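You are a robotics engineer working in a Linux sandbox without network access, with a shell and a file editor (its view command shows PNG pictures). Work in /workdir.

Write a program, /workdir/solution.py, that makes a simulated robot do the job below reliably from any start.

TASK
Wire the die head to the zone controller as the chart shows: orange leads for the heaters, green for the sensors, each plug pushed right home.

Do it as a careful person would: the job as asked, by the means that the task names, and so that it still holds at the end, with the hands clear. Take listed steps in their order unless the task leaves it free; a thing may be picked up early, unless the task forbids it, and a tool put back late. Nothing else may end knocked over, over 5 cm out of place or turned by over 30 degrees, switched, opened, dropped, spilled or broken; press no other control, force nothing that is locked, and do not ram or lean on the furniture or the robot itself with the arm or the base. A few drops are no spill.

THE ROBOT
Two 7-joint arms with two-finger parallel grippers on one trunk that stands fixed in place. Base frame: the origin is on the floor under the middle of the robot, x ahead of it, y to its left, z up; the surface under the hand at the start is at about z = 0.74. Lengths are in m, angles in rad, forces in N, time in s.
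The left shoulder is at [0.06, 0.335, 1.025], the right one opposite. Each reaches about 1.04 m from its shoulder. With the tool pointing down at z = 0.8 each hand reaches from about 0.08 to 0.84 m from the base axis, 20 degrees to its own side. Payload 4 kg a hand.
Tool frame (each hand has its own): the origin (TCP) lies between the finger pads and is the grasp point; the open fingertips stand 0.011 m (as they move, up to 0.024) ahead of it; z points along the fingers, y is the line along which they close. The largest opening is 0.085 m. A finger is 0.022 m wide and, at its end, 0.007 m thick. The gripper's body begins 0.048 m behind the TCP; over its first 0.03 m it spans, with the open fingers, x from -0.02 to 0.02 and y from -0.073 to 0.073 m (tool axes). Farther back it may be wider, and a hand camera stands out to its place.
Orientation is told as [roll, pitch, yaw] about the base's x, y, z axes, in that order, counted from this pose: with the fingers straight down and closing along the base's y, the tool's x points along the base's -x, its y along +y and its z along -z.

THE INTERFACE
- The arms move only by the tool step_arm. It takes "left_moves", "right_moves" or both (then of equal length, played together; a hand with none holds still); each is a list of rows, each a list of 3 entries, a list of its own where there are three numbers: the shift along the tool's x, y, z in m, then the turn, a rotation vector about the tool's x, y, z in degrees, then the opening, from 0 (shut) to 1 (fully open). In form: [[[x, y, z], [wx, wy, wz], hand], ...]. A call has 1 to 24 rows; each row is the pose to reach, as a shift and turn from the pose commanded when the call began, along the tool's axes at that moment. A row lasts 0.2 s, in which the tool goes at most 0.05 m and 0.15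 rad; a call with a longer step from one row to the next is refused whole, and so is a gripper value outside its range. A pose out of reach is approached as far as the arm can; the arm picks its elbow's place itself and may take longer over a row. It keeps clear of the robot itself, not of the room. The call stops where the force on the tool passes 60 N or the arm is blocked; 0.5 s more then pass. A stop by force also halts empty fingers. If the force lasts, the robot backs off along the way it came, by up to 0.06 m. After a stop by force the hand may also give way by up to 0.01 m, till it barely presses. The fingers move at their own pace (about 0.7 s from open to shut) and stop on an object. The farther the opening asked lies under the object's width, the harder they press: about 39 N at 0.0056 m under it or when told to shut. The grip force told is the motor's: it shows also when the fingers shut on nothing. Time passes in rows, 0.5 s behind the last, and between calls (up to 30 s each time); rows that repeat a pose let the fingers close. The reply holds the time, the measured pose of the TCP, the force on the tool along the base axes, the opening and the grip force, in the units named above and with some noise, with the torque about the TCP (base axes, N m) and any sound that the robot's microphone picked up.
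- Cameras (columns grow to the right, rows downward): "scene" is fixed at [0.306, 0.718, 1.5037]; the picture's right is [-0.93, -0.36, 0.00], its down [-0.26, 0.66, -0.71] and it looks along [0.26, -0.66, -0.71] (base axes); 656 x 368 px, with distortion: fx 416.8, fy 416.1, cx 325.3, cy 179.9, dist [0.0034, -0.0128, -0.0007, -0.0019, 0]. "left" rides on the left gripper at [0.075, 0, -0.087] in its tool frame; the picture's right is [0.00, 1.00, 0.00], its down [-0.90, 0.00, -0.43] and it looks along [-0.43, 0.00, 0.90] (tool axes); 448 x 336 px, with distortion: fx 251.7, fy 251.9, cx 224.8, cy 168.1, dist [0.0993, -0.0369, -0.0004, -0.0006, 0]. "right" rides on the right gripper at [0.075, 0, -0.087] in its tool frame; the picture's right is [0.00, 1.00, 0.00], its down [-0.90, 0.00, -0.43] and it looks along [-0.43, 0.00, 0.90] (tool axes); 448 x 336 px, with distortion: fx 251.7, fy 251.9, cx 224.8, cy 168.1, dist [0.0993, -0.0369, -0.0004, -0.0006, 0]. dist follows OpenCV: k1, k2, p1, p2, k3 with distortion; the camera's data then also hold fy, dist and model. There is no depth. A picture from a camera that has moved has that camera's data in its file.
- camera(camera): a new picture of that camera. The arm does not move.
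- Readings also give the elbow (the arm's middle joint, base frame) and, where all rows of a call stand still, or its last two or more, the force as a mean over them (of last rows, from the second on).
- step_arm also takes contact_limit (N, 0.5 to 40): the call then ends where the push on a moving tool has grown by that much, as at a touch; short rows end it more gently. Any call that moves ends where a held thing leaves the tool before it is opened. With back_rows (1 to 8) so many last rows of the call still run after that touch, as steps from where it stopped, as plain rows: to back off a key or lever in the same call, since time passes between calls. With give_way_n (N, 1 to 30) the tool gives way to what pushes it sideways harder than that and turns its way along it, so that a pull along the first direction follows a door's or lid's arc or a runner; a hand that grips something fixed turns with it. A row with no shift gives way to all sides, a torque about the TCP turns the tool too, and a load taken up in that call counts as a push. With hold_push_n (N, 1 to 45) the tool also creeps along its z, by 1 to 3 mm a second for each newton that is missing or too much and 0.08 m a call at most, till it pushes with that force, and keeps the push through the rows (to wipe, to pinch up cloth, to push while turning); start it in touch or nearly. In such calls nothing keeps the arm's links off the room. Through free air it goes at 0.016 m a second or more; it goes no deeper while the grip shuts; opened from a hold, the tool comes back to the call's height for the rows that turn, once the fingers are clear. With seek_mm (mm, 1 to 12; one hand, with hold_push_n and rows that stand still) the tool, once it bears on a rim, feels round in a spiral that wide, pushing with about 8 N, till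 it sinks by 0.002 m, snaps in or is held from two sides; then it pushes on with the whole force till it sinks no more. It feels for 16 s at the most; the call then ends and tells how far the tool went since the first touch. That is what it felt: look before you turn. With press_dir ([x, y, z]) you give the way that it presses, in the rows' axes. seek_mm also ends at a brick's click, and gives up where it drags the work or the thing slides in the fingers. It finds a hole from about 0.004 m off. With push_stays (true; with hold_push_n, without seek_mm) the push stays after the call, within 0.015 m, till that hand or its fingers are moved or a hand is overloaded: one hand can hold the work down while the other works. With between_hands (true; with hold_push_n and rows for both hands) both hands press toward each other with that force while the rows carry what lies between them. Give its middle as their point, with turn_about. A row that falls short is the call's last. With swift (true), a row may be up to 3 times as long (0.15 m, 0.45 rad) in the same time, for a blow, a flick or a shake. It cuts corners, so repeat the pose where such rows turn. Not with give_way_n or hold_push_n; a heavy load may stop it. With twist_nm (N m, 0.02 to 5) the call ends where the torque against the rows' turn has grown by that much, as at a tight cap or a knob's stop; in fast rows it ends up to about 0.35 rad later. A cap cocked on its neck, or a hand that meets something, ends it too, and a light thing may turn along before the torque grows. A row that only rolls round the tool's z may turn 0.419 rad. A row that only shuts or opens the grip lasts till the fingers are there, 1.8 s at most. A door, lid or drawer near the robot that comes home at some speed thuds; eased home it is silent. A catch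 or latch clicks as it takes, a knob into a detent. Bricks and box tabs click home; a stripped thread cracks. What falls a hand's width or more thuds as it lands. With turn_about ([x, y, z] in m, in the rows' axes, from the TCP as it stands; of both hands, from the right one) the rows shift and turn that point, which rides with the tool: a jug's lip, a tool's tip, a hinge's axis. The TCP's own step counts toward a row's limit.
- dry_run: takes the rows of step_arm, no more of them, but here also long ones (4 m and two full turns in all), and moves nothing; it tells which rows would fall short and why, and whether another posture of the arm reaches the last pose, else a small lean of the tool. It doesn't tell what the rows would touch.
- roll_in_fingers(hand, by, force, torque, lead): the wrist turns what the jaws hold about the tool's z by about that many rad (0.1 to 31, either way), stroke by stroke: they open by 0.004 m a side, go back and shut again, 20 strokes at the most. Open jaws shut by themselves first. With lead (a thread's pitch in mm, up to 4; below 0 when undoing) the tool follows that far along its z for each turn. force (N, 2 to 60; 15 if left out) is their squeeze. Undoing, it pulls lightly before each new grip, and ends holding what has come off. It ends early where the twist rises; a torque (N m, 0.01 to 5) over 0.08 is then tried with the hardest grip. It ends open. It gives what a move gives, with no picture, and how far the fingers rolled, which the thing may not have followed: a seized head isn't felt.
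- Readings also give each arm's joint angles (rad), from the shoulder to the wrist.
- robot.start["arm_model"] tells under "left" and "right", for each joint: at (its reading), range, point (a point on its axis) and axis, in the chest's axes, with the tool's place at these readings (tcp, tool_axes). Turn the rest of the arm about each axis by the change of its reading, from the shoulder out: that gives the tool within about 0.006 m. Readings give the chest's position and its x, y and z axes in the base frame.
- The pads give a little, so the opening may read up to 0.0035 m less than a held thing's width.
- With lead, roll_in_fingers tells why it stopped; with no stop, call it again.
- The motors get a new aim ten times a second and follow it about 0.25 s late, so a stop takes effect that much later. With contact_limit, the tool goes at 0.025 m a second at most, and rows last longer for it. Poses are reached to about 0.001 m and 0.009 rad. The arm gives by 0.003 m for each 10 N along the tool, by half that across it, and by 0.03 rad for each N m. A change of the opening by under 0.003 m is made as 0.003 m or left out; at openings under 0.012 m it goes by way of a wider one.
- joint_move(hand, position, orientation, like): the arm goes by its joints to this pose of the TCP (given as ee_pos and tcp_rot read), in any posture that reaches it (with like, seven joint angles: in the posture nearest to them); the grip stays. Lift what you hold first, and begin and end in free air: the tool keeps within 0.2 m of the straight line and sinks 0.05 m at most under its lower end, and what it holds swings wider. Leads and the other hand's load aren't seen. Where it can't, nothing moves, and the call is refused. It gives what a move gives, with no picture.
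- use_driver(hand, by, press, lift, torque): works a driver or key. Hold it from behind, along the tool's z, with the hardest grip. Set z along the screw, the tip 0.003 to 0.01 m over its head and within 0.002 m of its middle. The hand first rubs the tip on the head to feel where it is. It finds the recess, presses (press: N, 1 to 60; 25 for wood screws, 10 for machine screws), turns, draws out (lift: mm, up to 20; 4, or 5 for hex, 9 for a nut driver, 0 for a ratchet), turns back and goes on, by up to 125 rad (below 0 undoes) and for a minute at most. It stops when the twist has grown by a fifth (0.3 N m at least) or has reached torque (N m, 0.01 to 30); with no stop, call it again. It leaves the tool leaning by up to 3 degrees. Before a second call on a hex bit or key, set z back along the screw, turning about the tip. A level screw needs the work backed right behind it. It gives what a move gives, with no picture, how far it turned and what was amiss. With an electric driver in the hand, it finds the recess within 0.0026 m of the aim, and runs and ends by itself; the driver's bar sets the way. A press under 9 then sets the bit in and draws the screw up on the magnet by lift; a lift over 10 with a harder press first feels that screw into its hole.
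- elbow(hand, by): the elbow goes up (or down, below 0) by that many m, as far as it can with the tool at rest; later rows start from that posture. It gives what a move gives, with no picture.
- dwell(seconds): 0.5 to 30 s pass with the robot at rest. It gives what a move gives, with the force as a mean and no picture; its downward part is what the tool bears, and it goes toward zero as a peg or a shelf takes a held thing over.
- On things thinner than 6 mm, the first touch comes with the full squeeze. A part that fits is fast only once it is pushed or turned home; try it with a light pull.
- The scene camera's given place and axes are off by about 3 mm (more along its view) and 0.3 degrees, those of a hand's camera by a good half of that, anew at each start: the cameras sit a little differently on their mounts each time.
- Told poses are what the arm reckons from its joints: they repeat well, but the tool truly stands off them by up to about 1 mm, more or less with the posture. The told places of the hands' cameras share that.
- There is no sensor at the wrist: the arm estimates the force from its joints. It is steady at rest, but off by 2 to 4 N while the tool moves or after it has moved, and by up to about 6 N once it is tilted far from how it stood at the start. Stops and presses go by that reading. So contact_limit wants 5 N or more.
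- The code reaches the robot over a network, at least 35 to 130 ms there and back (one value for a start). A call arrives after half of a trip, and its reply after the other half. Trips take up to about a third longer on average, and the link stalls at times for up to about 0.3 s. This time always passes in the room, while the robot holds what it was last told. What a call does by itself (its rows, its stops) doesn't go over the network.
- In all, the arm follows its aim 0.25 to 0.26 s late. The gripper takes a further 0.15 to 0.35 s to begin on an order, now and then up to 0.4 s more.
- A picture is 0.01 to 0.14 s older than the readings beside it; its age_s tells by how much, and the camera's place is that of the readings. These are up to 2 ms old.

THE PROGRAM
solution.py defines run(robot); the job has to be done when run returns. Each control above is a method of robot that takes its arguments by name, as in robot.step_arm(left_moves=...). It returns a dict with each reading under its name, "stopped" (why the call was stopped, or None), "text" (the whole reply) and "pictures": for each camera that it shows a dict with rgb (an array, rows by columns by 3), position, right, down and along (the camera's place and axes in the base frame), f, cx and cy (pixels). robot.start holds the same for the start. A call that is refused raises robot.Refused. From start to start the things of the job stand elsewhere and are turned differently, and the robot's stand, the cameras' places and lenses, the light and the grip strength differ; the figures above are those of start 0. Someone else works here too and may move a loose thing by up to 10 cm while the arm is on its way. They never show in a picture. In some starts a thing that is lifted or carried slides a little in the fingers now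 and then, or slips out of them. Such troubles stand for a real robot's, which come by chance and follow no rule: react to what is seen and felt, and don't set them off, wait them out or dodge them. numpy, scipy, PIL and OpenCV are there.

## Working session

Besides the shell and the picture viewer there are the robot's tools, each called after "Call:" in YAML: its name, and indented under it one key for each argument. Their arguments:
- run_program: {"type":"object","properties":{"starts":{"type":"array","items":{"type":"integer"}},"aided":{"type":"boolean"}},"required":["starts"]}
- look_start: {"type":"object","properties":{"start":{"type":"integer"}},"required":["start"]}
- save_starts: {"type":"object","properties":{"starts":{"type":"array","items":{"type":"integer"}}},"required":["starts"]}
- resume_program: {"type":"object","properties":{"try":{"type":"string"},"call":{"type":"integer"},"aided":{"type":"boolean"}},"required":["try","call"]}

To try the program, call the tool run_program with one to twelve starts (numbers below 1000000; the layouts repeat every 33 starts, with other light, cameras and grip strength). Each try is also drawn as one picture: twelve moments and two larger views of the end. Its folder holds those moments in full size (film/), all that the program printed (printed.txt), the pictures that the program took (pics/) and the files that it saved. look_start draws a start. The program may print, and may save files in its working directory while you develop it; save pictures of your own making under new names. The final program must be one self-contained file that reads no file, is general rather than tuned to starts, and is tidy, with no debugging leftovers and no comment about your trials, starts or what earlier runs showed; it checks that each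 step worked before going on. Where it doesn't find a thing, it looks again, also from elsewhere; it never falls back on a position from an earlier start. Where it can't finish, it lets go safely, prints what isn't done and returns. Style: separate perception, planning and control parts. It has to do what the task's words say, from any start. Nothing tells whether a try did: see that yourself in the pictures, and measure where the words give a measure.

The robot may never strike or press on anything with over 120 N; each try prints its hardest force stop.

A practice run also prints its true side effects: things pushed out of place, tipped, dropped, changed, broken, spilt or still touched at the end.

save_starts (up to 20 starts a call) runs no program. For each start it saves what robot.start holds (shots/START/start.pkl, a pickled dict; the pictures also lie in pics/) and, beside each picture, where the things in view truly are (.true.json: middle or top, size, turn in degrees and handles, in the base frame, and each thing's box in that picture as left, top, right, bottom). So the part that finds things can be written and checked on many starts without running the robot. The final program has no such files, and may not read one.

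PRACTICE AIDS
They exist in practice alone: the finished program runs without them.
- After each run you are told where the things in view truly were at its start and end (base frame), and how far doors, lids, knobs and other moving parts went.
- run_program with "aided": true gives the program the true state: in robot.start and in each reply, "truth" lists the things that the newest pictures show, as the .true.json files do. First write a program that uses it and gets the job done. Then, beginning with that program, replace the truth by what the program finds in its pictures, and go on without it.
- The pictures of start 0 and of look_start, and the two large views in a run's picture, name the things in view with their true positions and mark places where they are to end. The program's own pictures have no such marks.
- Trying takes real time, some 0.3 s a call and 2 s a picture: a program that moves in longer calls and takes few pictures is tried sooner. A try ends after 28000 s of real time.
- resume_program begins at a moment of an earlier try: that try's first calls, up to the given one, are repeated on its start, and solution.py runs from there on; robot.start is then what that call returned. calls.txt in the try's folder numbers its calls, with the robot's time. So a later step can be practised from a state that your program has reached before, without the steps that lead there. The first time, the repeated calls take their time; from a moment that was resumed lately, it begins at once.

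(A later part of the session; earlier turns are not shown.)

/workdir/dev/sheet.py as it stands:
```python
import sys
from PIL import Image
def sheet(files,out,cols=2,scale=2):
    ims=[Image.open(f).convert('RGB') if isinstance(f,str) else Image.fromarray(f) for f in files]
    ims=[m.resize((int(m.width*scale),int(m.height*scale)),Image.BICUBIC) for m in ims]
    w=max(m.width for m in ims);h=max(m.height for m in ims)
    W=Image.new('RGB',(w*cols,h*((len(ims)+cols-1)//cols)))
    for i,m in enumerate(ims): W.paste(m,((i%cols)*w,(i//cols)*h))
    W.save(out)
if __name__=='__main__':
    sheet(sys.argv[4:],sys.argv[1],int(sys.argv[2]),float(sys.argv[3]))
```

```bash
cd /workdir && cat dev/src/20_panels.py dev/src/30_plugs.py
```

```text
# ----------------------------------------------------------------------------------------------------------------------
# Perception: the socket panels
# ----------------------------------------------------------------------------------------------------------------------

@dataclass(eq=False)
class Panel:
    """The front of a box. Its frame lies in the middle of the row of sockets, with x into the box."""
    pose: Pose

    def socket(self, index):
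        return self.pose.times(Pose(np.array([0.0, socket_offset(index), 0.0]), np.eye(3)))

    def corners(self):
        return self.pose.to_base((np.array(list(itertools.product((0, 1), (-0.5, 0.5), (0, 1)))) * BOX_SIZE
                                  - SOCKET_HEIGHT * UP))

    def surface(self):
        """Points all over the front, the sides and the top of the box."""
        shares = np.stack(np.meshgrid(*[np.linspace(0, 1, int(size / 0.007)) for size in BOX_SIZE]), -1).reshape(-1, 3)
        x, y, z = shares.T
        outer = shares[(x == 0) | (y == 0) | (y == 1) | (z == 1)]
        return self.pose.to_base((outer - (0, 0.5, 0)) * BOX_SIZE - SOCKET_HEIGHT * UP)


def socket_offset(index):
    return ((SOCKET_COUNT - 1) / 2 - index) * SOCKET_PITCH


def socket_kind(index):
    return KINDS[index % 2]


def find_panels(views):
    """The two rows of alternating orange and green sockets, roughly placed, the left one first; or None."""
    step = 0.003
    xs, ys = np.arange(0.40, 0.90, step), np.arange(-0.70, 0.70, step)
    grid = plane_grid((ROUGH_TABLE_Z + SOCKET_HEIGHT) * UP, heading(0), heading(np.pi / 2), xs, ys)
    maps = [{kind: cv2.GaussianBlur(colour_share(view.sample(view.warmth, grid), kind), (0, 0), 0.007 / step)
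             for kind in KINDS} for view in views]
    best, best_yaw = np.zeros(grid.shape[:2]), np.zeros(grid.shape[:2])
    for yaw in np.radians(np.arange(-30, 30.1, 1.5)):
        shares = []
        for index in range(SOCKET_COUNT):
            shift = heading(yaw + np.pi / 2) * socket_offset(index) / step
            move = np.array([[1, 0, -shift[0]], [0, 1, -shift[1]]])
            shares.append([cv2.warpAffine(colours[socket_kind(index)], move, (len(xs), len(ys))) for colours in maps])
        score = (np.min(shares, axis=0) + np.mean(shares, axis=0)).max(axis=0) / 2
        best_yaw[score > best] = yaw
        best = np.maximum(best, score)
    panels = []
    for _ in range(2):
        cell = np.unravel_index(best.argmax(), best.shape)
        if best[cell] < 0.45:
            return None
        panels.append(Panel(Pose(grid[cell], turned(best_yaw[cell]))))
        best[np.abs(ys - grid[cell][1]) < 0.9 * BOX_SIZE[1]] = 0
    return sorted(panels, key=lambda panel: -panel.pose.position[1])


def find_socket(view, socket, kind):
    """The pixel at the middle of a socket that lies near the given pose, or None where it isn't in full view."""
    step = 0.0004
    ticks = np.arange(-75, 76) * step
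    grid = plane_grid(socket.position, socket.axes[:, 1], socket.axes[:, 2], ticks, ticks)
    brightness = np.log(view.sample(view.rgb[..., 0 if kind is HEATER else 1], grid) + 6.0).astype(np.float32)
    colour = colour_share(view.sample(view.warmth, grid), kind)
    across, upward = np.meshgrid(ticks[45:-45], ticks[45:-45])
    off_hole = np.min([np.hypot(across - pin, upward) for pin in kind.pins], axis=0) - kind.pin_radius
    pattern = np.clip(off_hole / 0.0012, 0, 1).astype(np.float32)
    likeness = cv2.matchTemplate(brightness, pattern, cv2.TM_CCOEFF_NORMED)
    surround = cv2.matchTemplate(colour.astype(np.float32), pattern / pattern.sum(), cv2.TM_CCORR)
    likeness[surround < 0.75] = 0
    row, column = np.unravel_index(likeness[1:-1, 1:-1].argmax(), np.array(likeness.shape) - 2) + np.ones(2, int)
    if likeness[row - 1:row + 2, column - 1:column + 2].min() < 0.4:
        return None
    place = (grid[row + 30, column + 30]
             + step * peak_offset(*likeness[row, column - 1:column + 2]) * socket.axes[:, 1]
             + step * peak_offset(*likeness[row - 1:row + 2, column]) * socket.axes[:, 2])
    return view.project(place) if view.sees(grid[row:row + 61:10, column:column + 61:10]).all() else None


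def calibrate(views, panels):
    """Fits the panels' poses and the hand cameras' mounting errors to the sockets seen in all views.

    Moves the panels, corrects the views and returns the mounting errors by hand, or None if too little is seen.
    """
    scale = np.r_[np.full(3, 0.0018), np.full(3, 0.0035)]

    def unpack(values):
        for number, panel in enumerate(panels):
            panel.pose = Pose(np.r_[values[3 * number:3 * number + 2], values[6]], turned(values[3 * number + 2]))
        mounts = dict(zip(HANDS, values[7:].reshape(2, 6) * scale))
        for view in views:
            view.correct(mounts[view.hand])
        return mounts

    def misses(values, sightings):
        unpack(values)
        places = {panel: panel.pose.to_base([[0, socket_offset(index), 0] for index in range(SOCKET_COUNT)])
                  for panel in panels}
        errors = [(view.project(places[panel][index]) - pixel) / 0.4 for view, panel, index, pixel in sightings]
        return np.r_[np.ravel(errors), values[7:], (values[6] - ROUGH_TABLE_Z - SOCKET_HEIGHT) / 0.002]

    values = np.r_[np.ravel([[*panel.pose.position[:2], panel.pose.yaw] for panel in panels]),
                   panels[0].pose.position[2], np.zeros(12)]
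    for _ in range(3):
        sightings = [(view, panel, index, pixel) for view in views for panel in panels for index in range(SOCKET_COUNT)
                     if view.sees(panel.socket(index).position)
                     and (pixel := find_socket(view, panel.socket(index), socket_kind(index))) is not None]
        if min(sum(sighting[1] is panel for sighting in sightings) for panel in panels) < 5:
            return None
        fit = least_squares(misses, values, args=(sightings,), loss="soft_l1", f_scale=2.0, x_scale="jac")
        values = fit.x
    debug("calib", len(sightings), np.sqrt(np.mean(fit.fun[:-13] ** 2)) * 0.4, np.abs(fit.fun[:-13]).max() * 0.4, values[:7], (values[7:].reshape(2, 6) * scale * 1000).round(1).tolist())  #DBG
    return unpack(values) if np.median(np.abs(fit.fun[:-13])) < 2.5 else None


# ----------------------------------------------------------------------------------------------------------------------
# Perception: plugs
# ----------------------------------------------------------------------------------------------------------------------

@dataclass(eq=False)
class Sighting:
    """A plug as seen in a picture. `misfit` is near 0 where the picture shows just its outline."""
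    kind: Kind
    pose: Pose
    misfit: float
    pixel_size: float


class PlugPatch:
    """The part of a view round one plug, for comparing with the plug's outline at trial poses."""

    def __init__(self, view, kind, place):
        self.view, self.kind = view, kind
        self.pixel_size = view.pose.to_local(place)[2] / view.focal[0]
        reach = int(0.034 / self.pixel_size)
        self.stride = max(1, reach // 22)
        ticks = np.arange(-reach, reach + 1, self.stride)
        pixels = np.round(view.project(place)).astype(int) + np.stack(np.meshgrid(ticks, ticks), -1).reshape(-1, 2)
        pixels = pixels[np.all((pixels >= 0) & (pixels < view.grey.shape[::-1]), axis=1)]
        self.pixels = pixels[view.clear[pixels[:, 1], pixels[:, 0]] > 0.5]
        at = self.pixels[:, 1], self.pixels[:, 0]
        self.colour = colour_share(view.warmth[at], kind)
        self.brightness = np.percentile(np.r_[view.grey[at], 0], 70) + 1.0

    def outline_misses(self, pose):
        """Each pixel's difference from a plug's body at this pose, and the share of the body that is in view."""
        corners = cv2.convexHull(self.view.project(pose.to_base(plug_body(self.kind))).astype(np.float32))[:, 0]
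        edges = np.roll(corners, -1, axis=0) - corners
        inward = edges[:, ::-1] * (-1, 1) / (np.linalg.norm(edges, axis=1, keepdims=True) + 1e-9)
        depth = (self.pixels @ inward.T - np.sum(corners * inward, axis=1)).min(axis=1)
        on_body = np.clip(0.7 + depth / (1.0 + self.stride), 0.0, 1.0)
        near = np.clip(2.0 + depth * self.pixel_size / 0.003, 0.0, 1.0)
        area = cv2.contourArea(corners) / self.stride ** 2
        return near * (self.colour - on_body) / np.sqrt(area), on_body.sum() / area

    def tail_misfit(self, pose):
        """From 0 to 1, how little the view shows of a black boot behind the plug and of a cord that leaves it."""
        view, kind = self.view, self.kind
        boot = pose.to_base(np.outer(kind.half_length + np.array([0.003, 0.005, 0.007]), [-1, 0, 0])) + 0.002 * UP
        cord = pose.to_base([-kind.tail_length, 0, 0]) - np.array(
            [np.outer(np.linspace(0.004, 0.022, 7), heading(pose.yaw + bend)) for bend in np.linspace(-0.4, 0.4, 9)])
        pale = np.clip(2.5 * view.sample(view.grey, boot) / self.brightness - 1.0, 0.0, 1.0)
        bare = 1.0 - colour_share(view.sample(view.warmth, cord), kind)
        return (np.where(view.sees(boot), pale, 0.5).mean() + np.where(view.sees(cord), bare, 0.5).mean(1).min()) / 2

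    def misfit(self, pose):
        misses, in_view = self.outline_misses(pose)
        return misses @ misses + max(0.0, 0.9 - in_view) + 0.4 * self.tail_misfit(pose)

    def fit(self, pose_of, spreads, stiffness=0.01):
        """The sighting at the best fitting pose_of(changes), where the changes are of about the given spreads."""
        def misses(changes):
            return np.r_[self.outline_misses(pose_of(changes * spreads))[0], stiffness * changes]

        def slopes(changes):
            return np.transpose([(misses(changes + step) - misses(changes - step)) / 0.1
                                 for step in 0.05 * np.eye(len(spreads))])

        changes = least_squares(misses, np.zeros(len(spreads)), slopes, xtol=1e-2, ftol=1e-2, max_nfev=12).x
        pose = pose_of(changes * spreads)
        return Sighting(self.kind, pose, self.misfit(pose), self.pixel_size)


def lying_pose(kind, place, yaw, table_z, on_edge=False):
    height = kind.half_width if on_edge else kind.half_height
    return Pose(np.r_[place[:2], table_z + height], turned(yaw, roll=np.pi / 2 * on_edge))


def fit_lying_plug(view, kind, place, table_z):
    """The best fitting plug that lies on the table near this place, whichever way it points."""
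    patch = PlugPatch(view, kind, place)
    guesses = [(lying_pose(kind, place, yaw, table_z, on_edge), on_edge)
               for on_edge in ([False] if kind.is_round else [False, True]) for yaw in np.radians(range(0, 360, 15))]
    misfits = [patch.misfit(guess) + 0.15 * on_edge for guess, on_edge in guesses]
    sightings = []
    for index in np.argsort(misfits)[:4]:
        guess, on_edge = guesses[index]
        sightings.append(patch.fit(lambda change: lying_pose(kind, guess.position[:2] + change[:2],
                                                             guess.yaw + change[2], table_z, on_edge),
                                   np.array([0.004, 0.004, 0.25])))
    return min(sightings, key=lambda sighting: sighting.misfit + 0.15 * abs(sighting.pose.axes[2, 1]))


def colour_blobs(view, kind, height):
    """Places at this height where the view shows a patch of a lead's colour that is thicker than a cord."""
    mask = (colour_share(view.warmth, kind) * view.clear > 0.5).astype(np.uint8)
    thickness = cv2.GaussianBlur(cv2.distanceTransform(mask, cv2.DIST_L2, 5), (0, 0), 1.5)
    rows, columns = np.nonzero((thickness > 1.5) & (thickness == ndimage.maximum_filter(thickness, 5)))
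    if not len(rows):
        return []
    rays = view.rays(np.c_[columns, rows].astype(float))
    depths = (height - view.pose.position[2]) / np.minimum(rays[:, 2], -1e-3)
    radii = thickness[rows, columns] * depths / view.focal[0]
    places = []
    for index in np.argsort(-radii):
        place = view.pose.position + depths[index] * rays[index]
        if (0.0045 < radii[index] < 0.02 and depths[index] < 0.8
                and all(np.linalg.norm(place - other) > 0.014 for other in places)):
            places.append(place)
    return places


def find_lying_plugs(views, table_z, wanted=lambda kind, place: True):
    """The plugs that lie on the table in these views, each from the view that shows it best."""
    sightings = [fit_lying_plug(view, kind, place, table_z) for view in views for kind in KINDS
                 for place in colour_blobs(view, kind, table_z + kind.half_height) if wanted(kind, place)]
    found = []
    for sighting in sorted(sightings, key=lambda sighting: sighting.misfit + 40 * sighting.pixel_size):
        if sighting.misfit < 0.45 and all(other.kind is not sighting.kind or other.pose.distance(sighting.pose) > 0.016
                                          for other in found):
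            found.append(sighting)
    return found
```

```bash
cd /workdir && cat dev/src/70_arms.py dev/src/80_job.py
```

```text
# ----------------------------------------------------------------------------------------------------------------------
# Control: the arms
# ----------------------------------------------------------------------------------------------------------------------

class Arms:
    """Moves the hands along tool poses, keeps the latest readings and takes pictures."""

    MOST_ROWS = 24
    TURN_PER_ROW = 0.13
    PLAIN_POSTURE = [-0.5, 0.4, -0.9, 1.6, 0.4, 1.3, 2.6]
    # With the wrist bent this way, the last joint has room to turn the tool far to either side.
    WORK_POSTURE = [-0.5, 0.4, -0.9, 1.6, 0.4 - np.pi, -1.3, 2.6 - np.pi]

    def __init__(self, robot):
        self.robot, self.reading = robot, robot.start
        self.asked_opening = dict.fromkeys(HANDS, FULL_OPENING)
        self.mount_errors = dict.fromkeys(HANDS, np.zeros(6))

    def tool(self, hand):
        axes = Rotation.from_euler("xyz", self.reading[hand + "_tcp_rot"]).as_matrix() @ TOOL_DOWN
        return Pose(np.array(self.reading[hand + "_ee_pos"]), axes)

    def force(self, hand):
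        return np.array(self.reading[hand + "_force"])

    def opening(self, hand):
        return self.reading[hand + "_width"]

    def look(self, hand):
        picture = self.robot.camera(camera=hand)["pictures"][hand]
        return View(picture, hand, self.tool(hand), self.opening(hand), self.mount_errors[hand])

    def rows(self, hand, path):
        start = self.tool(hand)
        return [[start.to_local(pose.position).tolist(),
                 Rotation.from_matrix(start.axes.T @ pose.axes).as_rotvec(degrees=True).tolist(),
                 self.asked_opening[hand] / FULL_OPENING] for pose in path]

    def step(self, paths, **options):
        """Plays one pose a row, for each hand that has a path. Tells whether nothing stopped the arms."""
        moves = {hand + "_moves": self.rows(hand, path) for hand, path in paths.items()}
        self.reading = self.robot.step_arm(**moves, **options)
        if "out of reach" in self.reading["text"]: debug("  ~", [l[:5] + l[54:] for l in self.reading["text"].split("\n") if "out of reach" in l])  #DBG
        return not self.reading["stopped"]

    def move(self, stops, pace=0.045, **options):
        """Takes each hand through its stops on straight lines, at `pace` a row. Tells whether they got there."""
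        paths = {}
        for hand, poses in stops.items():
            paths[hand] = []
            for start, end in zip([self.tool(hand), *poses], poses):
                count = int(max(start.distance(end) / pace, start.angle(end) / self.TURN_PER_ROW)) + 1
                paths[hand] += [start.toward(end, row / count) for row in range(1, count + 1)]
        length = max(map(len, paths.values())) + 1
        paths = {hand: path + [path[-1]] * (length - len(path)) for hand, path in paths.items()}
        for first in range(0, length, self.MOST_ROWS):
            part = {hand: path[first:first + self.MOST_ROWS] for hand, path in paths.items()}
            if not self.step(part, **options) or not all(self.is_at(hand, path[-1]) for hand, path in part.items()):
                return False
        return True

    def is_at(self, hand, pose):
        return self.tool(hand).distance(pose) < 0.004 and self.tool(hand).angle(pose) < 0.02

    def can_reach(self, hand, stops):
        reply = self.robot.dry_run(**{hand + "_moves": self.rows(hand, stops)})
        if "fall short" in reply["text"]: debug("dry", reply["text"])  #DBG
        return "fall short" not in reply["text"]

    def set_opening(self, hand, opening):
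        """Opens or shuts the fingers with the tool at rest, and waits until they stand still."""
        self.asked_opening[hand] = opening
        for _ in range(4):
            before = self.opening(hand)
            self.step({hand: [self.tool(hand)]})
            if abs(self.opening(hand) - before) < 0.0006 or abs(self.opening(hand) - opening) < 0.0015:
                break

    def in_work_posture(self, hand):
        angles = self.reading[hand + "_joint angles"]
        return abs(angles[0]) < 1.7 and angles[4] < 0 and angles[5] < 0

    def take_work_posture(self, hand):
        """Changes the arm's posture in free air, in two goes where it finds no way in one."""
        for postures in ([self.WORK_POSTURE], [self.PLAIN_POSTURE, self.WORK_POSTURE]):
            for place in ([0.38, 0.42, 1.06], [0.42, 0.3, 1.1]):
                for posture in postures:
                    if self.in_work_posture(hand):
                        return
                    try:
                        self.reading = self.robot.joint_move(hand=hand, orientation=[0.0, 0.0, 0.0], like=posture,
                                                             position=[place[0], SIDE[hand] * place[1], place[2]])
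                        debug("posture", hand, place, posture[5], self.reading[hand + "_joint angles"])  #DBG
                    except self.robot.Refused as refusal:
                        debug("refused", hand, place, posture[5], refusal, self.reading[hand + "_joint angles"])  #DBG
                        break


@dataclass(eq=False)
class Socket:
    kind: Kind
    pose: Pose
    name: str
    partner: "Socket" = None
    plug: "Plug" = None

    def plug_pose(self, way_out=0.0):
        """Where its plug is, when that much short of being home."""
        return self.pose.shifted(-(self.kind.half_length + way_out) * self.pose.axes[:, 0])


@dataclass(eq=False)
class Plug:
    kind: Kind
    pose: Pose
    partner: "Plug" = None
    socket: Socket = None


def plug_points(plug):
    k = plug.kind
    pts = np.array(list(itertools.product(np.linspace(-1, 1, 5), (-1, 0, 1), (-1, 1)))) * (k.half_length, k.half_width, k.half_height)
    return plug.pose.to_base(np.r_[pts, [[-k.tail_length, 0, 0.003], [k.half_length + k.pin_length, 0, 0]]])


def grasp_pose(plug, lean, table_z):
    axes = tool_axes(plug.pose.yaw, lean)
    tip_height = 0.0012 + 0.011 * np.sin(lean)
    ahead = fingertip_depth(2 * plug.kind.half_width) - (plug.pose.position[2] - table_z - tip_height) / np.cos(lean)
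    return Pose(plug.pose.position - 0.004 * heading(plug.pose.yaw) - ahead * axes[:, 2], axes)


def stretch(hand, tool):
    return np.linalg.norm(tool.position - 0.31 * tool.axes[:, 2] - (0.06, SIDE[hand] * 0.335, 1.025))


def camera_at(place, lean, yaw=0.0):
    axes = tool_axes(yaw, lean)
    return Pose(np.array(place) - axes @ (0.075, 0, -0.087), axes)


PARK = {h: Pose(np.array([0.38, SIDE[h] * 0.42, 1.06]), TOOL_DOWN) for h in HANDS}
OTHER = {"left": "right", "right": "left"}


class Job:
    def __init__(self, robot):
        self.arms = Arms(robot)
        self.plugs = []

    def start(self):
        arms = self.arms
        arms.move({h: [Pose(np.array([0.48, SIDE[h] * 0.18, 0.95]), tool_axes(0, np.radians(28)))] for h in HANDS})
        views = [arms.look(h) for h in HANDS]
        self.panels = find_panels(views)
        for x, y, z, yaw, lean in [(-0.12, 0, 0.11, 0, 42), (-0.09, 0.05, 0.07, -28, 20), (-0.09, -0.05, 0.07, 28, 20), (-0.05, 0, 0.1, 0, 8)]:
            ok = arms.move({h: [p.pose.times(Pose(np.array([x, y, z]), tool_axes(np.radians(yaw), np.radians(lean))))] for h, p in zip(HANDS, self.panels)})
            debug("cal view", ok)
            views += [arms.look(h) for h in HANDS]
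        arms.mount_errors = calibrate(views, self.panels)
        self.table_z = self.panels[0].pose.position[2] - SOCKET_HEIGHT
        note("calib", [arms.mount_errors, [p.pose for p in self.panels]])
        self.middle = self.panels[0].pose.toward(self.panels[1].pose, 0.5)
        c = self.panels[0].pose
        for x, z, lean in [(-0.04, 0.35, 52)]:
            ok = arms.move({"left": [c.times(Pose(np.array([x, 0, z]), tool_axes(0, np.radians(lean))))], "right": [PARK["right"]]})
            arms.look("left"); note("chart", ok)
        arms.move({h: [PARK[h]] for h in HANDS})
        for h in HANDS:
            arms.take_work_posture(h)
        self.sockets = [Socket(socket_kind(i), p.socket(i), "%s%d" % (n, i)) for n, p in zip("CD", self.panels) for i in range(6)]
        for zone, part in enumerate([1, 0, 2]):
            for k in range(2):
                a, b = self.sockets[2 * zone + k], self.sockets[6 + 2 * part + k]
                a.partner, b.partner = b, a
        self.boxes = np.concatenate([p.surface() for p in self.panels])

    def mask(self, view):
        for p in self.panels:
            view.cover(p.corners())
        for s in self.sockets:
            if s.plug:
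                view.cover(s.plug_pose().to_base(plug_body(s.kind) * 1.3))
        return view

    def survey(self, least=1):
        arms = self.arms
        views = []
        want = {k: 6 - sum(s.plug is not None and s.kind is k for s in self.sockets) for k in KINDS}
        for n, (x, y, z, lean) in enumerate([(-0.25, 0.26, 0.40, 6), (-0.25, 0.26, 0.40, -25), (-0.2, 0.42, 0.33, 12), (-0.2, 0.13, 0.25, 0)]):
            arms.asked_opening = dict.fromkeys(HANDS, FULL_OPENING)
            ok = arms.move({h: [camera_at(self.middle.to_base([x, SIDE[h] * y, z]), np.radians(lean))] for h in HANDS})
            views += [self.mask(arms.look(h)) for h in HANDS]
            found = find_lying_plugs(views, self.table_z, lambda k, p: -0.45 < self.middle.to_local(p)[0] < 0.16)
            got = {k: sum(f.kind is k for f in found) for k in KINDS}
            note("survey", [n, [[f.kind, f.pose, f.misfit] for f in found]])
            debug("survey", n, ok, list(got.values()), list(want.values()), np.round([f.misfit for f in found], 2))
            if n + 1 >= least and all(got[k] >= want[k] for k in KINDS):
                break
        for k in KINDS:
            seen = sorted([f for f in found if f.kind is k], key=lambda f: f.misfit)[:want[k]]
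            if not any(p.kind is k for p in self.plugs):
                seen.sort(key=lambda f: -f.pose.position[1])
                for a, b in zip(seen[::2], seen[1::2]):
                    a, b = Plug(k, a.pose), Plug(k, b.pose)
                    a.partner, b.partner = b, a
                    self.plugs += [a, b]
            elif seen:
                loose = [p for p in self.plugs if p.kind is k and not p.socket]
                for i, j in zip(*linear_sum_assignment([[np.sqrt(p.pose.distance(f.pose)) for f in seen] for p in loose])):
                    if loose[i].pose.distance(seen[j].pose) > 0.008:
                        debug("moved", self.plugs.index(loose[i]), loose[i].pose.position, seen[j].pose.position, np.degrees(seen[j].pose.yaw))
                    loose[i].pose = seen[j].pose

    def options(self, plug, socket):
        out = []
        obstacles = np.concatenate([self.boxes] + [plug_points(p) for p in self.plugs if p is not plug])
        for lean in np.radians([15, 28]):
            g = grasp_pose(plug, lean, self.table_z)
            gap = min(gripper_gap(g.shifted(-d * g.axes[:, 2]), 2 * plug.kind.half_width + 0.014, obstacles) for d in (0, 0.03))
            end = socket.plug_pose().times(plug.pose.inverse()).times(g)
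            for h in HANDS:
                s = max(stretch(h, g), stretch(h, end))
                out.append((10 * max(0, s - 0.6) + 200 * max(0, s - 0.725) + 0.3 * lean + 0.5 * s + 1000 * max(0, 0.003 - gap), h, lean, s, gap))
        return min(out)

    def plan(self):
        loose = [p for p in self.plugs if not p.socket and p not in self.skip]
        for p in loose:
            if p.partner.socket:
                return p, p.partner.socket.partner
        best = []
        for k in KINDS:
            leads = [(p, p.partner) for p in loose if p.kind is k and p.partner in loose and p.pose.position[1] > p.partner.pose.position[1]]
            pairs = [(s, s.partner) for s in self.sockets[:6] if s.kind is k and not s.plug and not s.partner.plug]
            if not leads: continue
            cost = [[sum(self.options(p, s)[0] + 6 * p.pose.distance(s.pose) ** 2 for p, s in zip(l, q)) for q in pairs] for l in leads]
            for i, j in zip(*linear_sum_assignment(cost)):
                best.append((abs(self.middle.to_local(leads[i][0].pose.toward(leads[i][1].pose, .5).position)[1]), cost[i][j], leads[i], pairs[j]))
        if not best: return None
        _, c, l, q = min(best, key=lambda b: b[0])
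        return min(zip(l, q), key=lambda ps: ps[0].pose.distance(ps[1].pose))

    def connect(self, plug, socket):
        arms, kind = self.arms, plug.kind
        cost, hand, lean, s, gap = self.options(plug, socket)
        debug("== plug", self.plugs.index(plug), kind.name, plug.pose.position, np.degrees(plug.pose.yaw), "->", socket.name, socket.pose.position, hand, np.degrees(lean), "stretch", s, "gap", gap)
        if gap < 0 or s > 0.74:
            self.skip.add(plug); return
        g = grasp_pose(plug, lean, self.table_z)
        arms.asked_opening[hand] = 2 * kind.half_width + 0.014
        over = g.shifted(-0.07 * g.axes[:, 2])
        ok = arms.move({hand: [over.shifted(0.1 * UP), over], OTHER[hand]: [PARK[OTHER[hand]]]})
        view = self.mask(arms.look(hand)); note("pre", [kind, plug.pose])
        found = find_lying_plugs([view], self.table_z, lambda k, p: k is kind and np.linalg.norm(p - plug.pose.position) < 0.02)
        if not found:
            debug("gone"); return
        plug.pose = found[0].pose
        debug("pre", ok, found[0].misfit, versus(kind, plug.pose), arms.reading[hand + "_joint angles"])
        g = grasp_pose(plug, lean, self.table_z)
        ok = arms.move({hand: [g.shifted(-0.03 * g.axes[:, 2])]})
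        ok2 = arms.move({hand: [g]}, 0.005, contact_limit=8)
        debug("down", ok, ok2, arms.tool(hand).position - g.position, arms.force(hand))
        arms.set_opening(hand, 0.0)
        tool = arms.tool(hand)
        held = tool.inverse().times(plug.pose)
        held = Pose(held.position * (1, 0, 1), (tool.axes.T @ turned(tool.yaw + np.pi)))
        arms.look(hand); note("held0", [kind, held])
        debug("shut", arms.opening(hand), arms.force(hand), versus(kind, tool.times(held)))
        if abs(arms.opening(hand) - 2 * kind.half_width) > 0.003:
            arms.set_opening(hand, 2 * kind.half_width + 0.014); arms.move({hand: [over, over.shifted(0.1 * UP)]}); return
        carry = lambda pose: pose.times(held.inverse())
        before = carry(socket.plug_pose(0.04))
        stops = [tool.shifted(-0.04 * tool.axes[:, 2])]
        depth = self.middle.to_local(plug.pose.position)[0]
        stops.append(tool.shifted(0.1 * UP - max(0, depth + 0.08) * self.middle.axes[:, 0]))
        stops += [before.shifted(0.06 * UP - 0.015 * socket.pose.axes[:, 0]), before]
        ok = arms.move({hand: stops}, 0.035)
        arms.look(hand); note("held1", [kind, held, socket.pose])
        debug("carried", ok, arms.opening(hand), arms.force(hand), versus(kind, arms.tool(hand).times(held)), arms.reading[hand + "_joint angles"])
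        if abs(arms.opening(hand) - 2 * kind.half_width) > 0.003:
            arms.move({hand: [before.shifted(0.12 * UP)]}); return
        near = carry(socket.plug_pose(kind.pin_length + 0.002))
        arms.move({hand: [near]}, 0.02)
        if arms.tool(hand).distance(near) > 0.0006: arms.move({hand: [near]})
        t0 = DBG["t"]
        tool = arms.tool(hand)
        arms.step({hand: [tool] * 3}, hold_push_n=25, seek_mm=5, press_dir=(socket.pose.axes[:, 0] @ tool.axes).tolist())
        off = socket.plug_pose().to_local(arms.tool(hand).times(held).position)
        debug("seek %.1fs" % (DBG["t"] - t0), off * 1000, arms.force(hand), arms.reading.get("heard"), arms.reading.get("the %s tool went since the first touch" % hand))
        seated = off[0] > -0.005
        if not seated:
            arms.move({hand: [before]}); arms.look(hand); note("failed", [kind, held, socket.pose]); debug("FAILED", versus(kind, arms.tool(hand).times(held)))
            arms.move({hand: [Pose(np.r_[before.position[:2] - (0.05, 0), g.position[2] + 0.002], before.axes)]}, 0.02)
            plug.pose = arms.tool(hand).times(held)
        arms.set_opening(hand, 2 * kind.half_width + 0.012)
        tool = arms.tool(hand)
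        arms.move({hand: [tool.shifted(-0.06 * tool.axes[:, 2])]}, 0.02)
        arms.look(hand); note("after", [kind, socket.pose, seated])
        debug("after", versus(kind, socket.plug_pose()))
        arms.move({hand: [tool.shifted(-0.06 * tool.axes[:, 2] + 0.08 * UP)]})
        if seated:
            plug.socket, socket.plug, plug.pose = socket, plug, socket.plug_pose()

    def run(self):
        self.skip = set()
        self.start()
        self.survey(3)
        return
        for _ in range(16):
            step = self.plan()
            if not step: break
            self.connect(*step)
            self.survey()
        print("seated", sum(p.socket is not None for p in self.plugs), "t", DBG["t"])


def run(robot):
    robot = Spy(robot)  #DBG
    try:
        Job(robot).run()
    except Exception:  #DBG
        debug(traceback.format_exc()); print(traceback.format_exc()[-300:])  #DBG
    finally:  #DBG
        dump()  #DBG
```

```bash
cd /workdir && cat dev/lib.py dev/build.py; for s in 2 3 4 5 6 7 8 9 13 14 18 19; do echo "== $s"; cut -c1-170 runs/008_start$s/dbg.txt | grep -v "^ *plug" | head -14; done
```

```text
import sys; sys.path.insert(0,'/workdir/dev')
import build
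open('/tmp/soldbg.py','w').write(build.source())
sys.path.insert(0,'/tmp')
from soldbg import *
from sheet import sheet
import pickle
def tool_of(st,c): return Pose(np.array(st[c+'_ee_pos']),Rotation.from_euler('xyz',st[c+'_tcp_rot']).as_matrix()@TOOL_DOWN)
def mkview(pic,c,st,m=np.zeros(6)): return View(pic,c,tool_of(st,c),st[c+'_width'],m)
def load5(s):
    L=pickle.load(open(f'/workdir/runs/005_start{s}/log.pkl','rb'))
    return [mkview(r['pictures'][c],c,r['state']) for c,r in L],L
def tplugs(truth):
    out=[]
    for t in truth:
        if t['name'].endswith('plug'):
            k=HEATER if 'orange' in t['name'] else SENSOR
            out.append((k,np.array(t['centre']),np.radians(t['yaw']+90),t))
    return out
def draw_plug(im,v,g,z,off=(0,0)):
    for part,col in zip([plug_body(g.kind),np.array([[-0.0138,0,0],[-0.0243,0,0]])],[(255,255,0),(0,255,255),(255,0,255)]):
        h=cv2.convexHull((((v.project(g.pose.to_base(part))-off+0.5)*z-0.5)*8).astype(np.int32))
        cv2.polylines(im,[h],True,col,1,cv2.LINE_AA,3)
def crop_plug(v,g,z=None,size=220,chan=None):
    c=v.project(g.pose.position); r=int(0.04/g.pixel_size); z=size/(2*r)
    off=np.round(c).astype(int)-r
    src=v.rgb if chan is None else np.dstack([chan*255]*3)
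    src=cv2.copyMakeBorder(src.astype(np.float32),400,400,400,400,cv2.BORDER_CONSTANT)
    im=np.clip(cv2.resize(src[off[1]+400:off[1]+400+2*r,off[0]+400:off[0]+400+2*r],(size,size),interpolation=cv2.INTER_LINEAR),0,255).astype(np.uint8)
    draw_plug(im,v,g,z,off)
    cv2.putText(im,'%.2f %.0f'%(g.misfit,np.degrees(wrapped(g.pose.yaw))),(3,14),0,0.5,(255,60,60),1)
    return im
from PIL import Image
def unplain(x):
    if isinstance(x,tuple) and x and isinstance(x[0],str) and x[0]=='pose': return Pose(x[1],x[2])
    if isinstance(x,str) and x in('heater','sensor'): return HEATER if x=='heater' else SENSOR
    if isinstance(x,(list,tuple)): return [unplain(y) for y in x]
    if isinstance(x,dict): return {k:unplain(y) for k,y in x.items()}
    return x
class Run:
    def __init__(s,name):
        s.dir='/workdir/runs/'+name; d=pickle.load(open(s.dir+'/log.pkl','rb'))
        s.log=d['log']; s.notes=[(n,t,unplain(pickle.loads(b))) for n,t,b in d['notes']]
        s.state={}; st=None; s.reply={}
        for n,name,kw,e in s.log:
            if 'left_ee_pos' in e: st=e
            s.state[n]=st; s.reply[n]=e
        c=s.tagged('calib'); s.mounts=c[0][1][0] if c else dict.fromkeys(HANDS,np.zeros(6))
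        s.panels=[Panel(p) for p in c[0][1][1]] if c else None
        s.cams=[n for n,name,kw,e in s.log if name=='camera']
    def tagged(s,tag): return [(n,d) for n,t,d in s.notes if t==tag]
    def rgb(s,n):
        import glob
        fs=sorted((f for f in glob.glob(s.dir+'/pics/*.png') if not f.split('/')[-1].startswith('000_')),key=lambda f:int(f.split('/')[-1].split('_')[0]))
        assert len(fs)==len(s.cams)
        return np.array(Image.open(fs[s.cams.index(n)]).convert('RGB'))
    def view(s,n):
        (c,p),=s.reply[n]['pictures'].items()
        return mkview(dict(p,rgb=s.rgb(n)),c,s.state[n],s.mounts[c])
    def truth(s,n): return s.reply[n]['truth']
def mosaic(views,mid,step=0.0015,z=0.745,x0=-0.38,x1=0.1,yw=0.56):
    g=plane_grid(np.r_[mid[:2],z],-heading(np.pi/2),-heading(0),np.arange(-yw,yw,step),np.arange(-x1,-x0,step))
    best=np.full(g.shape[:2],9.);out=np.zeros(g.shape,np.uint8)
    for v in views:
        d=np.linalg.norm(g-v.pose.position,axis=-1)+9*(~v.sees(g))
        im=np.dstack([v.sample(v.rgb[...,k],g) for k in range(3)])
        out[d<best]=im[d<best]; best=np.minimum(best,d)
    return out
import glob,sys
def source(dbg=True):
    out=[]
    for f in sorted(glob.glob('/workdir/dev/src/*.py')):
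        if 'dbg' in f and not dbg: continue
        for l in open(f):
            if '#DBG' in l and not dbg: continue
            out.append(l)
    return ''.join(out).rstrip()+'\n'
if __name__=='__main__':
    s=source('clean' not in sys.argv)
    compile(s,'solution.py','exec')
    open('/workdir/solution.py','w').write(s); print(len(s.split('\n')),'lines')
== 2
[4 #4] cal view True
[7 #7] cal view True
[10 #10] cal view True
[12 #13] cal view True
[12 #15] calib 62 1.0405 11.3239 [ 0.666   0.1101  0.005   0.666  -0.2104 -0.0032  0.7916] [[-1.8, 1.7, -3.8, -0.2, 0.2, -2.0], [-0.0, 2.1, -1.8, -3.4, 2.1, -2.3]]
[35 #19] posture left [0.38, 0.42, 1.06] -1.3 [-1.114, 0.14, -0.942, 1.728, -3.026, -1.333, 0.147]
[54 #20] posture right [0.38, 0.42, 1.06] -1.3 [-1.166, 0.154, -1.018, 1.726, -3.004, -1.337, 0.115]
[56 #23] survey 0 True [6, 6] [6, 6] [0.02 0.02 0.02 0.02 0.03 0.03 0.06 0.06 0.08 0.08 0.08 0.11]
[59 #26] survey 1 True [6, 6] [6, 6] [0.02 0.02 0.02 0.02 0.03 0.03 0.04 0.05 0.06 0.08 0.08 0.11]
[64 #29] survey 2 True [6, 6] [6, 6] [0.01 0.02 0.02 0.02 0.02 0.02 0.05 0.05 0.04 0.05 0.06 0.08]
== 3
[4 #4] cal view True
[7 #7] cal view True
[10 #10] cal view True
[12 #13] cal view True
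[12 #15] calib 61 0.185 0.6303 [ 0.6649  0.1118  0.0005  0.6649 -0.2087 -0.001   0.7912] [[2.1, 2.6, 1.0, -2.1, 0.1, -0.4], [-0.3, 0.7, -2.5, -1.4, 4.3, 4.8]]
[33 #19] posture left [0.38, 0.42, 1.06] -1.3 [-1.154, 0.155, -1.002, 1.723, -3.007, -1.34, 0.129]
[48 #20] posture right [0.38, 0.42, 1.06] -1.3 [-1.152, 0.148, -0.997, 1.726, -3.011, -1.335, 0.131]
[50 #23] survey 0 True [6, 6] [6, 6] [0.02 0.02 0.02 0.03 0.03 0.03 0.04 0.06 0.05 0.06 0.06 0.08]
[52 #26] survey 1 True [6, 6] [6, 6] [0.02 0.02 0.02 0.02 0.03 0.03 0.04 0.05 0.06 0.06 0.07 0.06]
[56 #29] survey 2 True [6, 6] [6, 6] [0.01 0.02 0.02 0.02 0.02 0.03 0.04 0.05 0.05 0.05 0.06 0.06]
== 4
[6 #4] cal view True
[8 #7] cal view True
[10 #10] cal view True
[12 #13] cal view True
[12 #15] calib 58 0.111 0.3445 [ 0.6144  0.2615 -0.0013  0.6142 -0.0584 -0.0008  0.7905] [[-0.6, -1.5, -0.6, -0.2, -0.1, -3.8], [-0.9, -0.1, -3.2, 0.8, -0.9, -2.2]]
[20 #18] refused left [0.38, 0.42, 1.06] -1.3 it found no way there; nothing moved [1.019, 0.229, 1.58, 1.775, -0.236, 1.374, -2.529]
[32 #19] posture left [0.42, 0.3, 1.1] -1.3 [-0.717, 0.227, -1.002, 1.536, -2.95, -1.485, -0.291]
[32 #19] refused right [0.38, 0.42, 1.06] -1.3 it found no way there; nothing moved [-1.384, 0.328, -1.436, 1.719, 0.332, 1.388, 3.037]
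[44 #20] posture right [0.42, 0.3, 1.1] -1.3 [-0.731, 0.232, -1.023, 1.536, -2.944, -1.485, -0.297]
[46 #23] survey 0 True [6, 6] [6, 6] [0.02 0.03 0.04 0.03 0.03 0.05 0.05 0.06 0.07 0.07 0.09 0.11]
[48 #26] survey 1 True [7, 6] [6, 6] [0.02 0.03 0.04 0.04 0.03 0.03 0.05 0.06 0.06 0.07 0.09 0.11 0.42]
[52 #29] survey 2 True [7, 6] [6, 6] [0.02 0.04 0.03 0.04 0.04 0.03 0.04 0.04 0.04 0.06 0.05 0.06 0.42]
== 5
[5 #4] cal view True
[8 #7] cal view True
[11 #10] cal view True
[13 #13] cal view True
[13 #15] calib 61 1.1411 12.2584 [ 0.6651  0.0601  0.0001  0.6642 -0.2604 -0.0038  0.7916] [[-0.3, 4.0, -1.5, -2.2, 4.9, 1.2], [0.6, 1.1, 0.2, -1.1, 0.5, -1.6]]
[33 #19] posture left [0.38, 0.42, 1.06] -1.3 [-1.145, 0.147, -0.984, 1.726, -3.018, -1.335, 0.141]
[52 #20] posture right [0.38, 0.42, 1.06] -1.3 [-1.15, 0.152, -0.993, 1.723, -3.014, -1.34, 0.138]
[55 #23] survey 0 True [6, 6] [6, 6] [0.02 0.02 0.03 0.02 0.02 0.03 0.03 0.04 0.04 0.06 0.08 0.1 ]
[58 #26] survey 1 True [7, 6] [6, 6] [0.01 0.02 0.02 0.02 0.03 0.03 0.03 0.04 0.04 0.05 0.06 0.07 0.4 ]
[61 #29] survey 2 True [7, 6] [6, 6] [0.02 0.01 0.02 0.02 0.03 0.03 0.03 0.04 0.05 0.04 0.05 0.06 0.4 ]
== 6
[5 #4] cal view True
[8 #7] cal view True
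[10 #10] cal view True
[12 #13] cal view True
[12 #15] calib 55 0.1636 0.5747 [ 0.5647  0.1122 -0.0004  0.5643 -0.208  -0.0009  0.7905] [[1.6, -0.2, -0.5, -0.0, 0.0, -1.4], [1.5, 0.4, 1.3, -1.0, -0.6, 0.3]]
[35 #19] posture left [0.38, 0.42, 1.06] -1.3 [-1.141, 0.148, -0.986, 1.724, -3.012, -1.337, 0.134]
[35 #19] refused right [0.38, 0.42, 1.06] -1.3 it found no way there; nothing moved [-1.374, 0.527, -1.67, 1.721, 0.529, 1.491, 2.782]
[47 #20] posture right [0.42, 0.3, 1.1] -1.3 [-0.719, 0.22, -0.998, 1.541, -2.957, -1.478, -0.284]
[49 #23] survey 0 True [6, 6] [6, 6] [0.02 0.02 0.02 0.02 0.03 0.03 0.04 0.03 0.05 0.05 0.08 0.09]
[52 #26] survey 1 True [7, 6] [6, 6] [0.02 0.02 0.02 0.02 0.03 0.03 0.03 0.03 0.05 0.05 0.08 0.09 0.43]
[55 #29] survey 2 True [7, 6] [6, 6] [0.02 0.03 0.03 0.02 0.03 0.03 0.05 0.04 0.04 0.05 0.06 0.06 0.43]
== 7
[5 #4] cal view True
[7 #7] cal view True
[10 #10] cal view True
[12 #13] cal view True
[12 #15] calib 60 0.2296 0.6207 [ 0.6635  0.2098  0.0027  0.6633 -0.1106 -0.0018  0.789 ] [[-0.6, -1.1, 1.1, -4.9, -2.1, 2.2], [2.8, -0.8, 1.2, -6.4, 0.9, -0.5]]
[18 #18] refused left [0.38, 0.42, 1.06] -1.3 it found no way there; nothing moved [1.018, 0.297, 1.656, 1.775, 2.841, -1.401, 0.693]
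[18 #18] refused left [0.42, 0.3, 1.1] -1.3 it found no way there; nothing moved [1.018, 0.297, 1.656, 1.775, 2.841, -1.401, 0.693]
[18 #18] refused left [0.38, 0.42, 1.06] 1.3 it found no way there; nothing moved [1.018, 0.297, 1.656, 1.775, 2.841, -1.401, 0.693]
[35 #19] posture left [0.42, 0.3, 1.1] 1.3 [-0.726, 0.223, -1.004, 1.541, 0.187, 1.478, 2.859]
[48 #20] posture left [0.42, 0.3, 1.1] -1.3 [-0.71, 0.22, -0.981, 1.541, -2.962, -1.477, -0.278]
[64 #21] posture right [0.38, 0.42, 1.06] -1.3 [-1.169, 0.155, -1.016, 1.726, -3.009, -1.335, 0.129]
[66 #24] survey 0 True [6, 6] [6, 6] [0.02 0.02 0.03 0.03 0.02 0.03 0.05 0.06 0.06 0.08 0.09 0.12]
[68 #27] survey 1 True [6, 6] [6, 6] [0.02 0.02 0.02 0.03 0.03 0.04 0.03 0.05 0.06 0.06 0.07 0.12]
[72 #30] survey 2 True [6, 6] [6, 6] [0.01 0.02 0.02 0.02 0.04 0.04 0.03 0.04 0.04 0.05 0.05 0.12]
== 8
[5 #4] cal view True
[9 #7] cal view True
[12 #10] cal view True
[14 #13] cal view True
[14 #15] calib 59 1.0611 11.2652 [ 0.6135  0.0588  0.0038  0.6141 -0.2613  0.0013  0.7915] [[1.6, 0.8, 0.9, -1.0, 0.2, -2.7], [-0.4, 3.1, 0.9, 5.1, 2.5, -2.3]]
[36 #19] posture left [0.38, 0.42, 1.06] -1.3 [-1.112, 0.136, -0.944, 1.728, -3.023, -1.332, 0.141]
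[50 #20] posture right [0.38, 0.42, 1.06] -1.3 [-1.1, 0.143, -0.937, 1.724, -3.021, -1.337, 0.143]
[52 #23] survey 0 True [6, 6] [6, 6] [0.02 0.02 0.03 0.04 0.03 0.05 0.05 0.04 0.04 0.07 0.07 0.07]
[55 #26] survey 1 True [7, 6] [6, 6] [0.02 0.02 0.03 0.03 0.03 0.03 0.05 0.04 0.04 0.06 0.06 0.07 0.43]
[59 #29] survey 2 True [7, 6] [6, 6] [0.02 0.02 0.02 0.03 0.03 0.04 0.03 0.03 0.05 0.04 0.05 0.06 0.43]
== 9
[5 #4] cal view True
[8 #7] cal view True
[10 #10] cal view True
[12 #13] cal view True
[12 #15] calib 60 0.1625 0.5491 [ 0.7134  0.1595  0.0016  0.714  -0.1606 -0.0005  0.7904] [[-1.0, 1.0, 1.9, -4.4, 2.8, 0.2], [-0.4, -1.1, 1.5, -0.1, 2.7, 0.6]]
[19 #18] refused left [0.38, 0.42, 1.06] -1.3 it found no way there; nothing moved [-1.403, 0.333, -1.459, 1.731, 0.335, 1.377, 3.021]
[33 #19] posture left [0.42, 0.3, 1.1] -1.3 [-0.702, 0.222, -0.976, 1.538, -2.958, -1.484, -0.279]
[50 #20] posture right [0.38, 0.42, 1.06] -1.3 [-1.134, 0.147, -0.979, 1.726, -3.012, -1.335, 0.133]
[52 #23] survey 0 True [6, 6] [6, 6] [0.02 0.02 0.03 0.04 0.04 0.02 0.04 0.03 0.05 0.05 0.08 0.09]
[55 #26] survey 1 True [7, 6] [6, 6] [0.02 0.02 0.02 0.03 0.03 0.04 0.04 0.02 0.05 0.05 0.07 0.07 0.36]
[58 #29] survey 2 True [7, 6] [6, 6] [0.02 0.02 0.03 0.04 0.04 0.04 0.04 0.03 0.04 0.04 0.04 0.05 0.36]
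== 13
[4 #4] cal view True
[7 #7] cal view True
[10 #10] cal view True
[12 #13] cal view True
[12 #15] calib 58 0.1465 0.6966 [ 0.6662  0.2117  0.0012  0.6665 -0.1089 -0.0027  0.7919] [[1.4, 1.0, -1.0, -2.5, -0.5, 0.8], [1.0, 1.0, 1.1, 1.8, 5.5, -2.4]]
[31 #19] posture left [0.38, 0.42, 1.06] -1.3 [-1.133, 0.147, -0.976, 1.724, -3.014, -1.337, 0.134]
[31 #19] refused right [0.38, 0.42, 1.06] -1.3 it found no way there; nothing moved [-1.391, 0.328, -1.443, 1.723, 0.333, 1.386, 3.032]
[45 #20] posture right [0.42, 0.3, 1.1] -1.3 [-0.716, 0.225, -1.0, 1.538, -2.951, -1.484, -0.29]
[47 #23] survey 0 True [6, 6] [6, 6] [0.02 0.02 0.02 0.03 0.03 0.05 0.04 0.05 0.07 0.07 0.08 0.12]
[50 #26] survey 1 True [6, 6] [6, 6] [0.02 0.02 0.02 0.03 0.03 0.05 0.04 0.06 0.05 0.07 0.08 0.12]
[54 #29] survey 2 True [6, 6] [6, 6] [0.02 0.02 0.02 0.03 0.05 0.03 0.03 0.05 0.05 0.05 0.07 0.07]
== 14
[4 #4] cal view True
[6 #7] cal view True
[9 #10] cal view True
[11 #13] cal view True
[11 #15] calib 58 0.2058 0.6212 [ 0.7145  0.1623 -0.0015  0.7134 -0.1587 -0.0043  0.7914] [[-1.6, -0.1, 2.1, 2.3, -2.3, 2.2], [-1.0, 0.2, 1.4, 1.1, 1.7, 0.2]]
[30 #19] posture left [0.38, 0.42, 1.06] -1.3 [-1.105, 0.136, -0.934, 1.728, -3.026, -1.33, 0.154]
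[30 #19] refused right [0.38, 0.42, 1.06] -1.3 it found no way there; nothing moved [-1.374, 0.529, -1.667, 1.717, 0.527, 1.492, 2.786]
[42 #20] posture right [0.42, 0.3, 1.1] -1.3 [-0.716, 0.223, -0.993, 1.538, -2.955, -1.482, -0.281]
[44 #23] survey 0 True [6, 6] [6, 6] [0.02 0.02 0.02 0.03 0.03 0.04 0.05 0.06 0.08 0.09 0.13 0.18]
[47 #26] survey 1 True [7, 6] [6, 6] [0.02 0.02 0.02 0.02 0.03 0.04 0.05 0.06 0.06 0.08 0.09 0.15 0.43]
[50 #29] survey 2 True [7, 6] [6, 6] [0.01 0.02 0.02 0.02 0.02 0.05 0.05 0.05 0.07 0.06 0.06 0.08 0.43]
== 18
[4 #4] cal view True
[7 #7] cal view True
[9 #10] cal view True
[11 #13] cal view True
[11 #15] calib 58 0.9262 9.654 [ 0.7136  0.2104  0.0013  0.7124 -0.1087 -0.0024  0.789 ] [[-0.5, -2.1, -3.0, -4.9, -1.9, 2.0], [1.8, -0.5, 3.4, -1.2, 2.0, 1.9]]
[32 #19] posture left [0.38, 0.42, 1.06] -1.3 [-1.147, 0.15, -0.988, 1.724, -3.014, -1.335, 0.138]
[47 #20] posture right [0.38, 0.42, 1.06] -1.3 [-1.155, 0.15, -0.997, 1.726, -3.016, -1.333, 0.138]
[50 #23] survey 0 True [6, 6] [6, 6] [0.01 0.02 0.02 0.02 0.02 0.03 0.04 0.05 0.05 0.05 0.06 0.07]
[52 #26] survey 1 True [7, 6] [6, 6] [0.02 0.02 0.02 0.02 0.02 0.03 0.04 0.05 0.05 0.05 0.06 0.06 0.45]
[56 #29] survey 2 True [7, 6] [6, 6] [0.01 0.02 0.02 0.02 0.02 0.02 0.02 0.03 0.04 0.05 0.06 0.06 0.45]
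== 19
[5 #4] cal view True
[8 #7] cal view True
[10 #10] cal view True
[12 #13] cal view True
[12 #15] calib 61 0.1719 0.477 [ 0.6651  0.1099 -0.0021  0.6649 -0.2098  0.0005  0.7904] [[-2.4, 1.2, 2.4, -5.5, 0.9, 1.7], [-1.1, -1.9, -1.9, -0.2, 4.6, 2.0]]
[19 #18] refused left [0.38, 0.42, 1.06] -1.3 it found no way there; nothing moved [1.014, 0.29, 1.644, 1.773, 2.847, -1.4, 0.684]
[38 #19] posture left [0.42, 0.3, 1.1] -1.3 [-0.695, 0.222, -0.972, 1.534, -2.958, -1.485, -0.279]
[38 #19] refused right [0.38, 0.42, 1.06] -1.3 it found no way there; nothing moved [-1.377, 0.51, -1.653, 1.723, 0.515, 1.478, 2.8]
[49 #20] posture right [0.42, 0.3, 1.1] -1.3 [-0.712, 0.223, -0.991, 1.539, -2.955, -1.482, -0.284]
[50 #23] survey 0 True [6, 6] [6, 6] [0.01 0.01 0.02 0.02 0.02 0.03 0.03 0.03 0.04 0.05 0.09 0.35]
[53 #26] survey 1 True [8, 6] [6, 6] [0.01 0.02 0.01 0.02 0.03 0.03 0.03 0.03 0.04 0.05 0.07 0.35 0.36 0.44]
[57 #29] survey 2 True [8, 6] [6, 6] [0.02 0.03 0.02 0.02 0.01 0.03 0.02 0.04 0.04 0.05 0.04 0.35 0.36 0.44]
```

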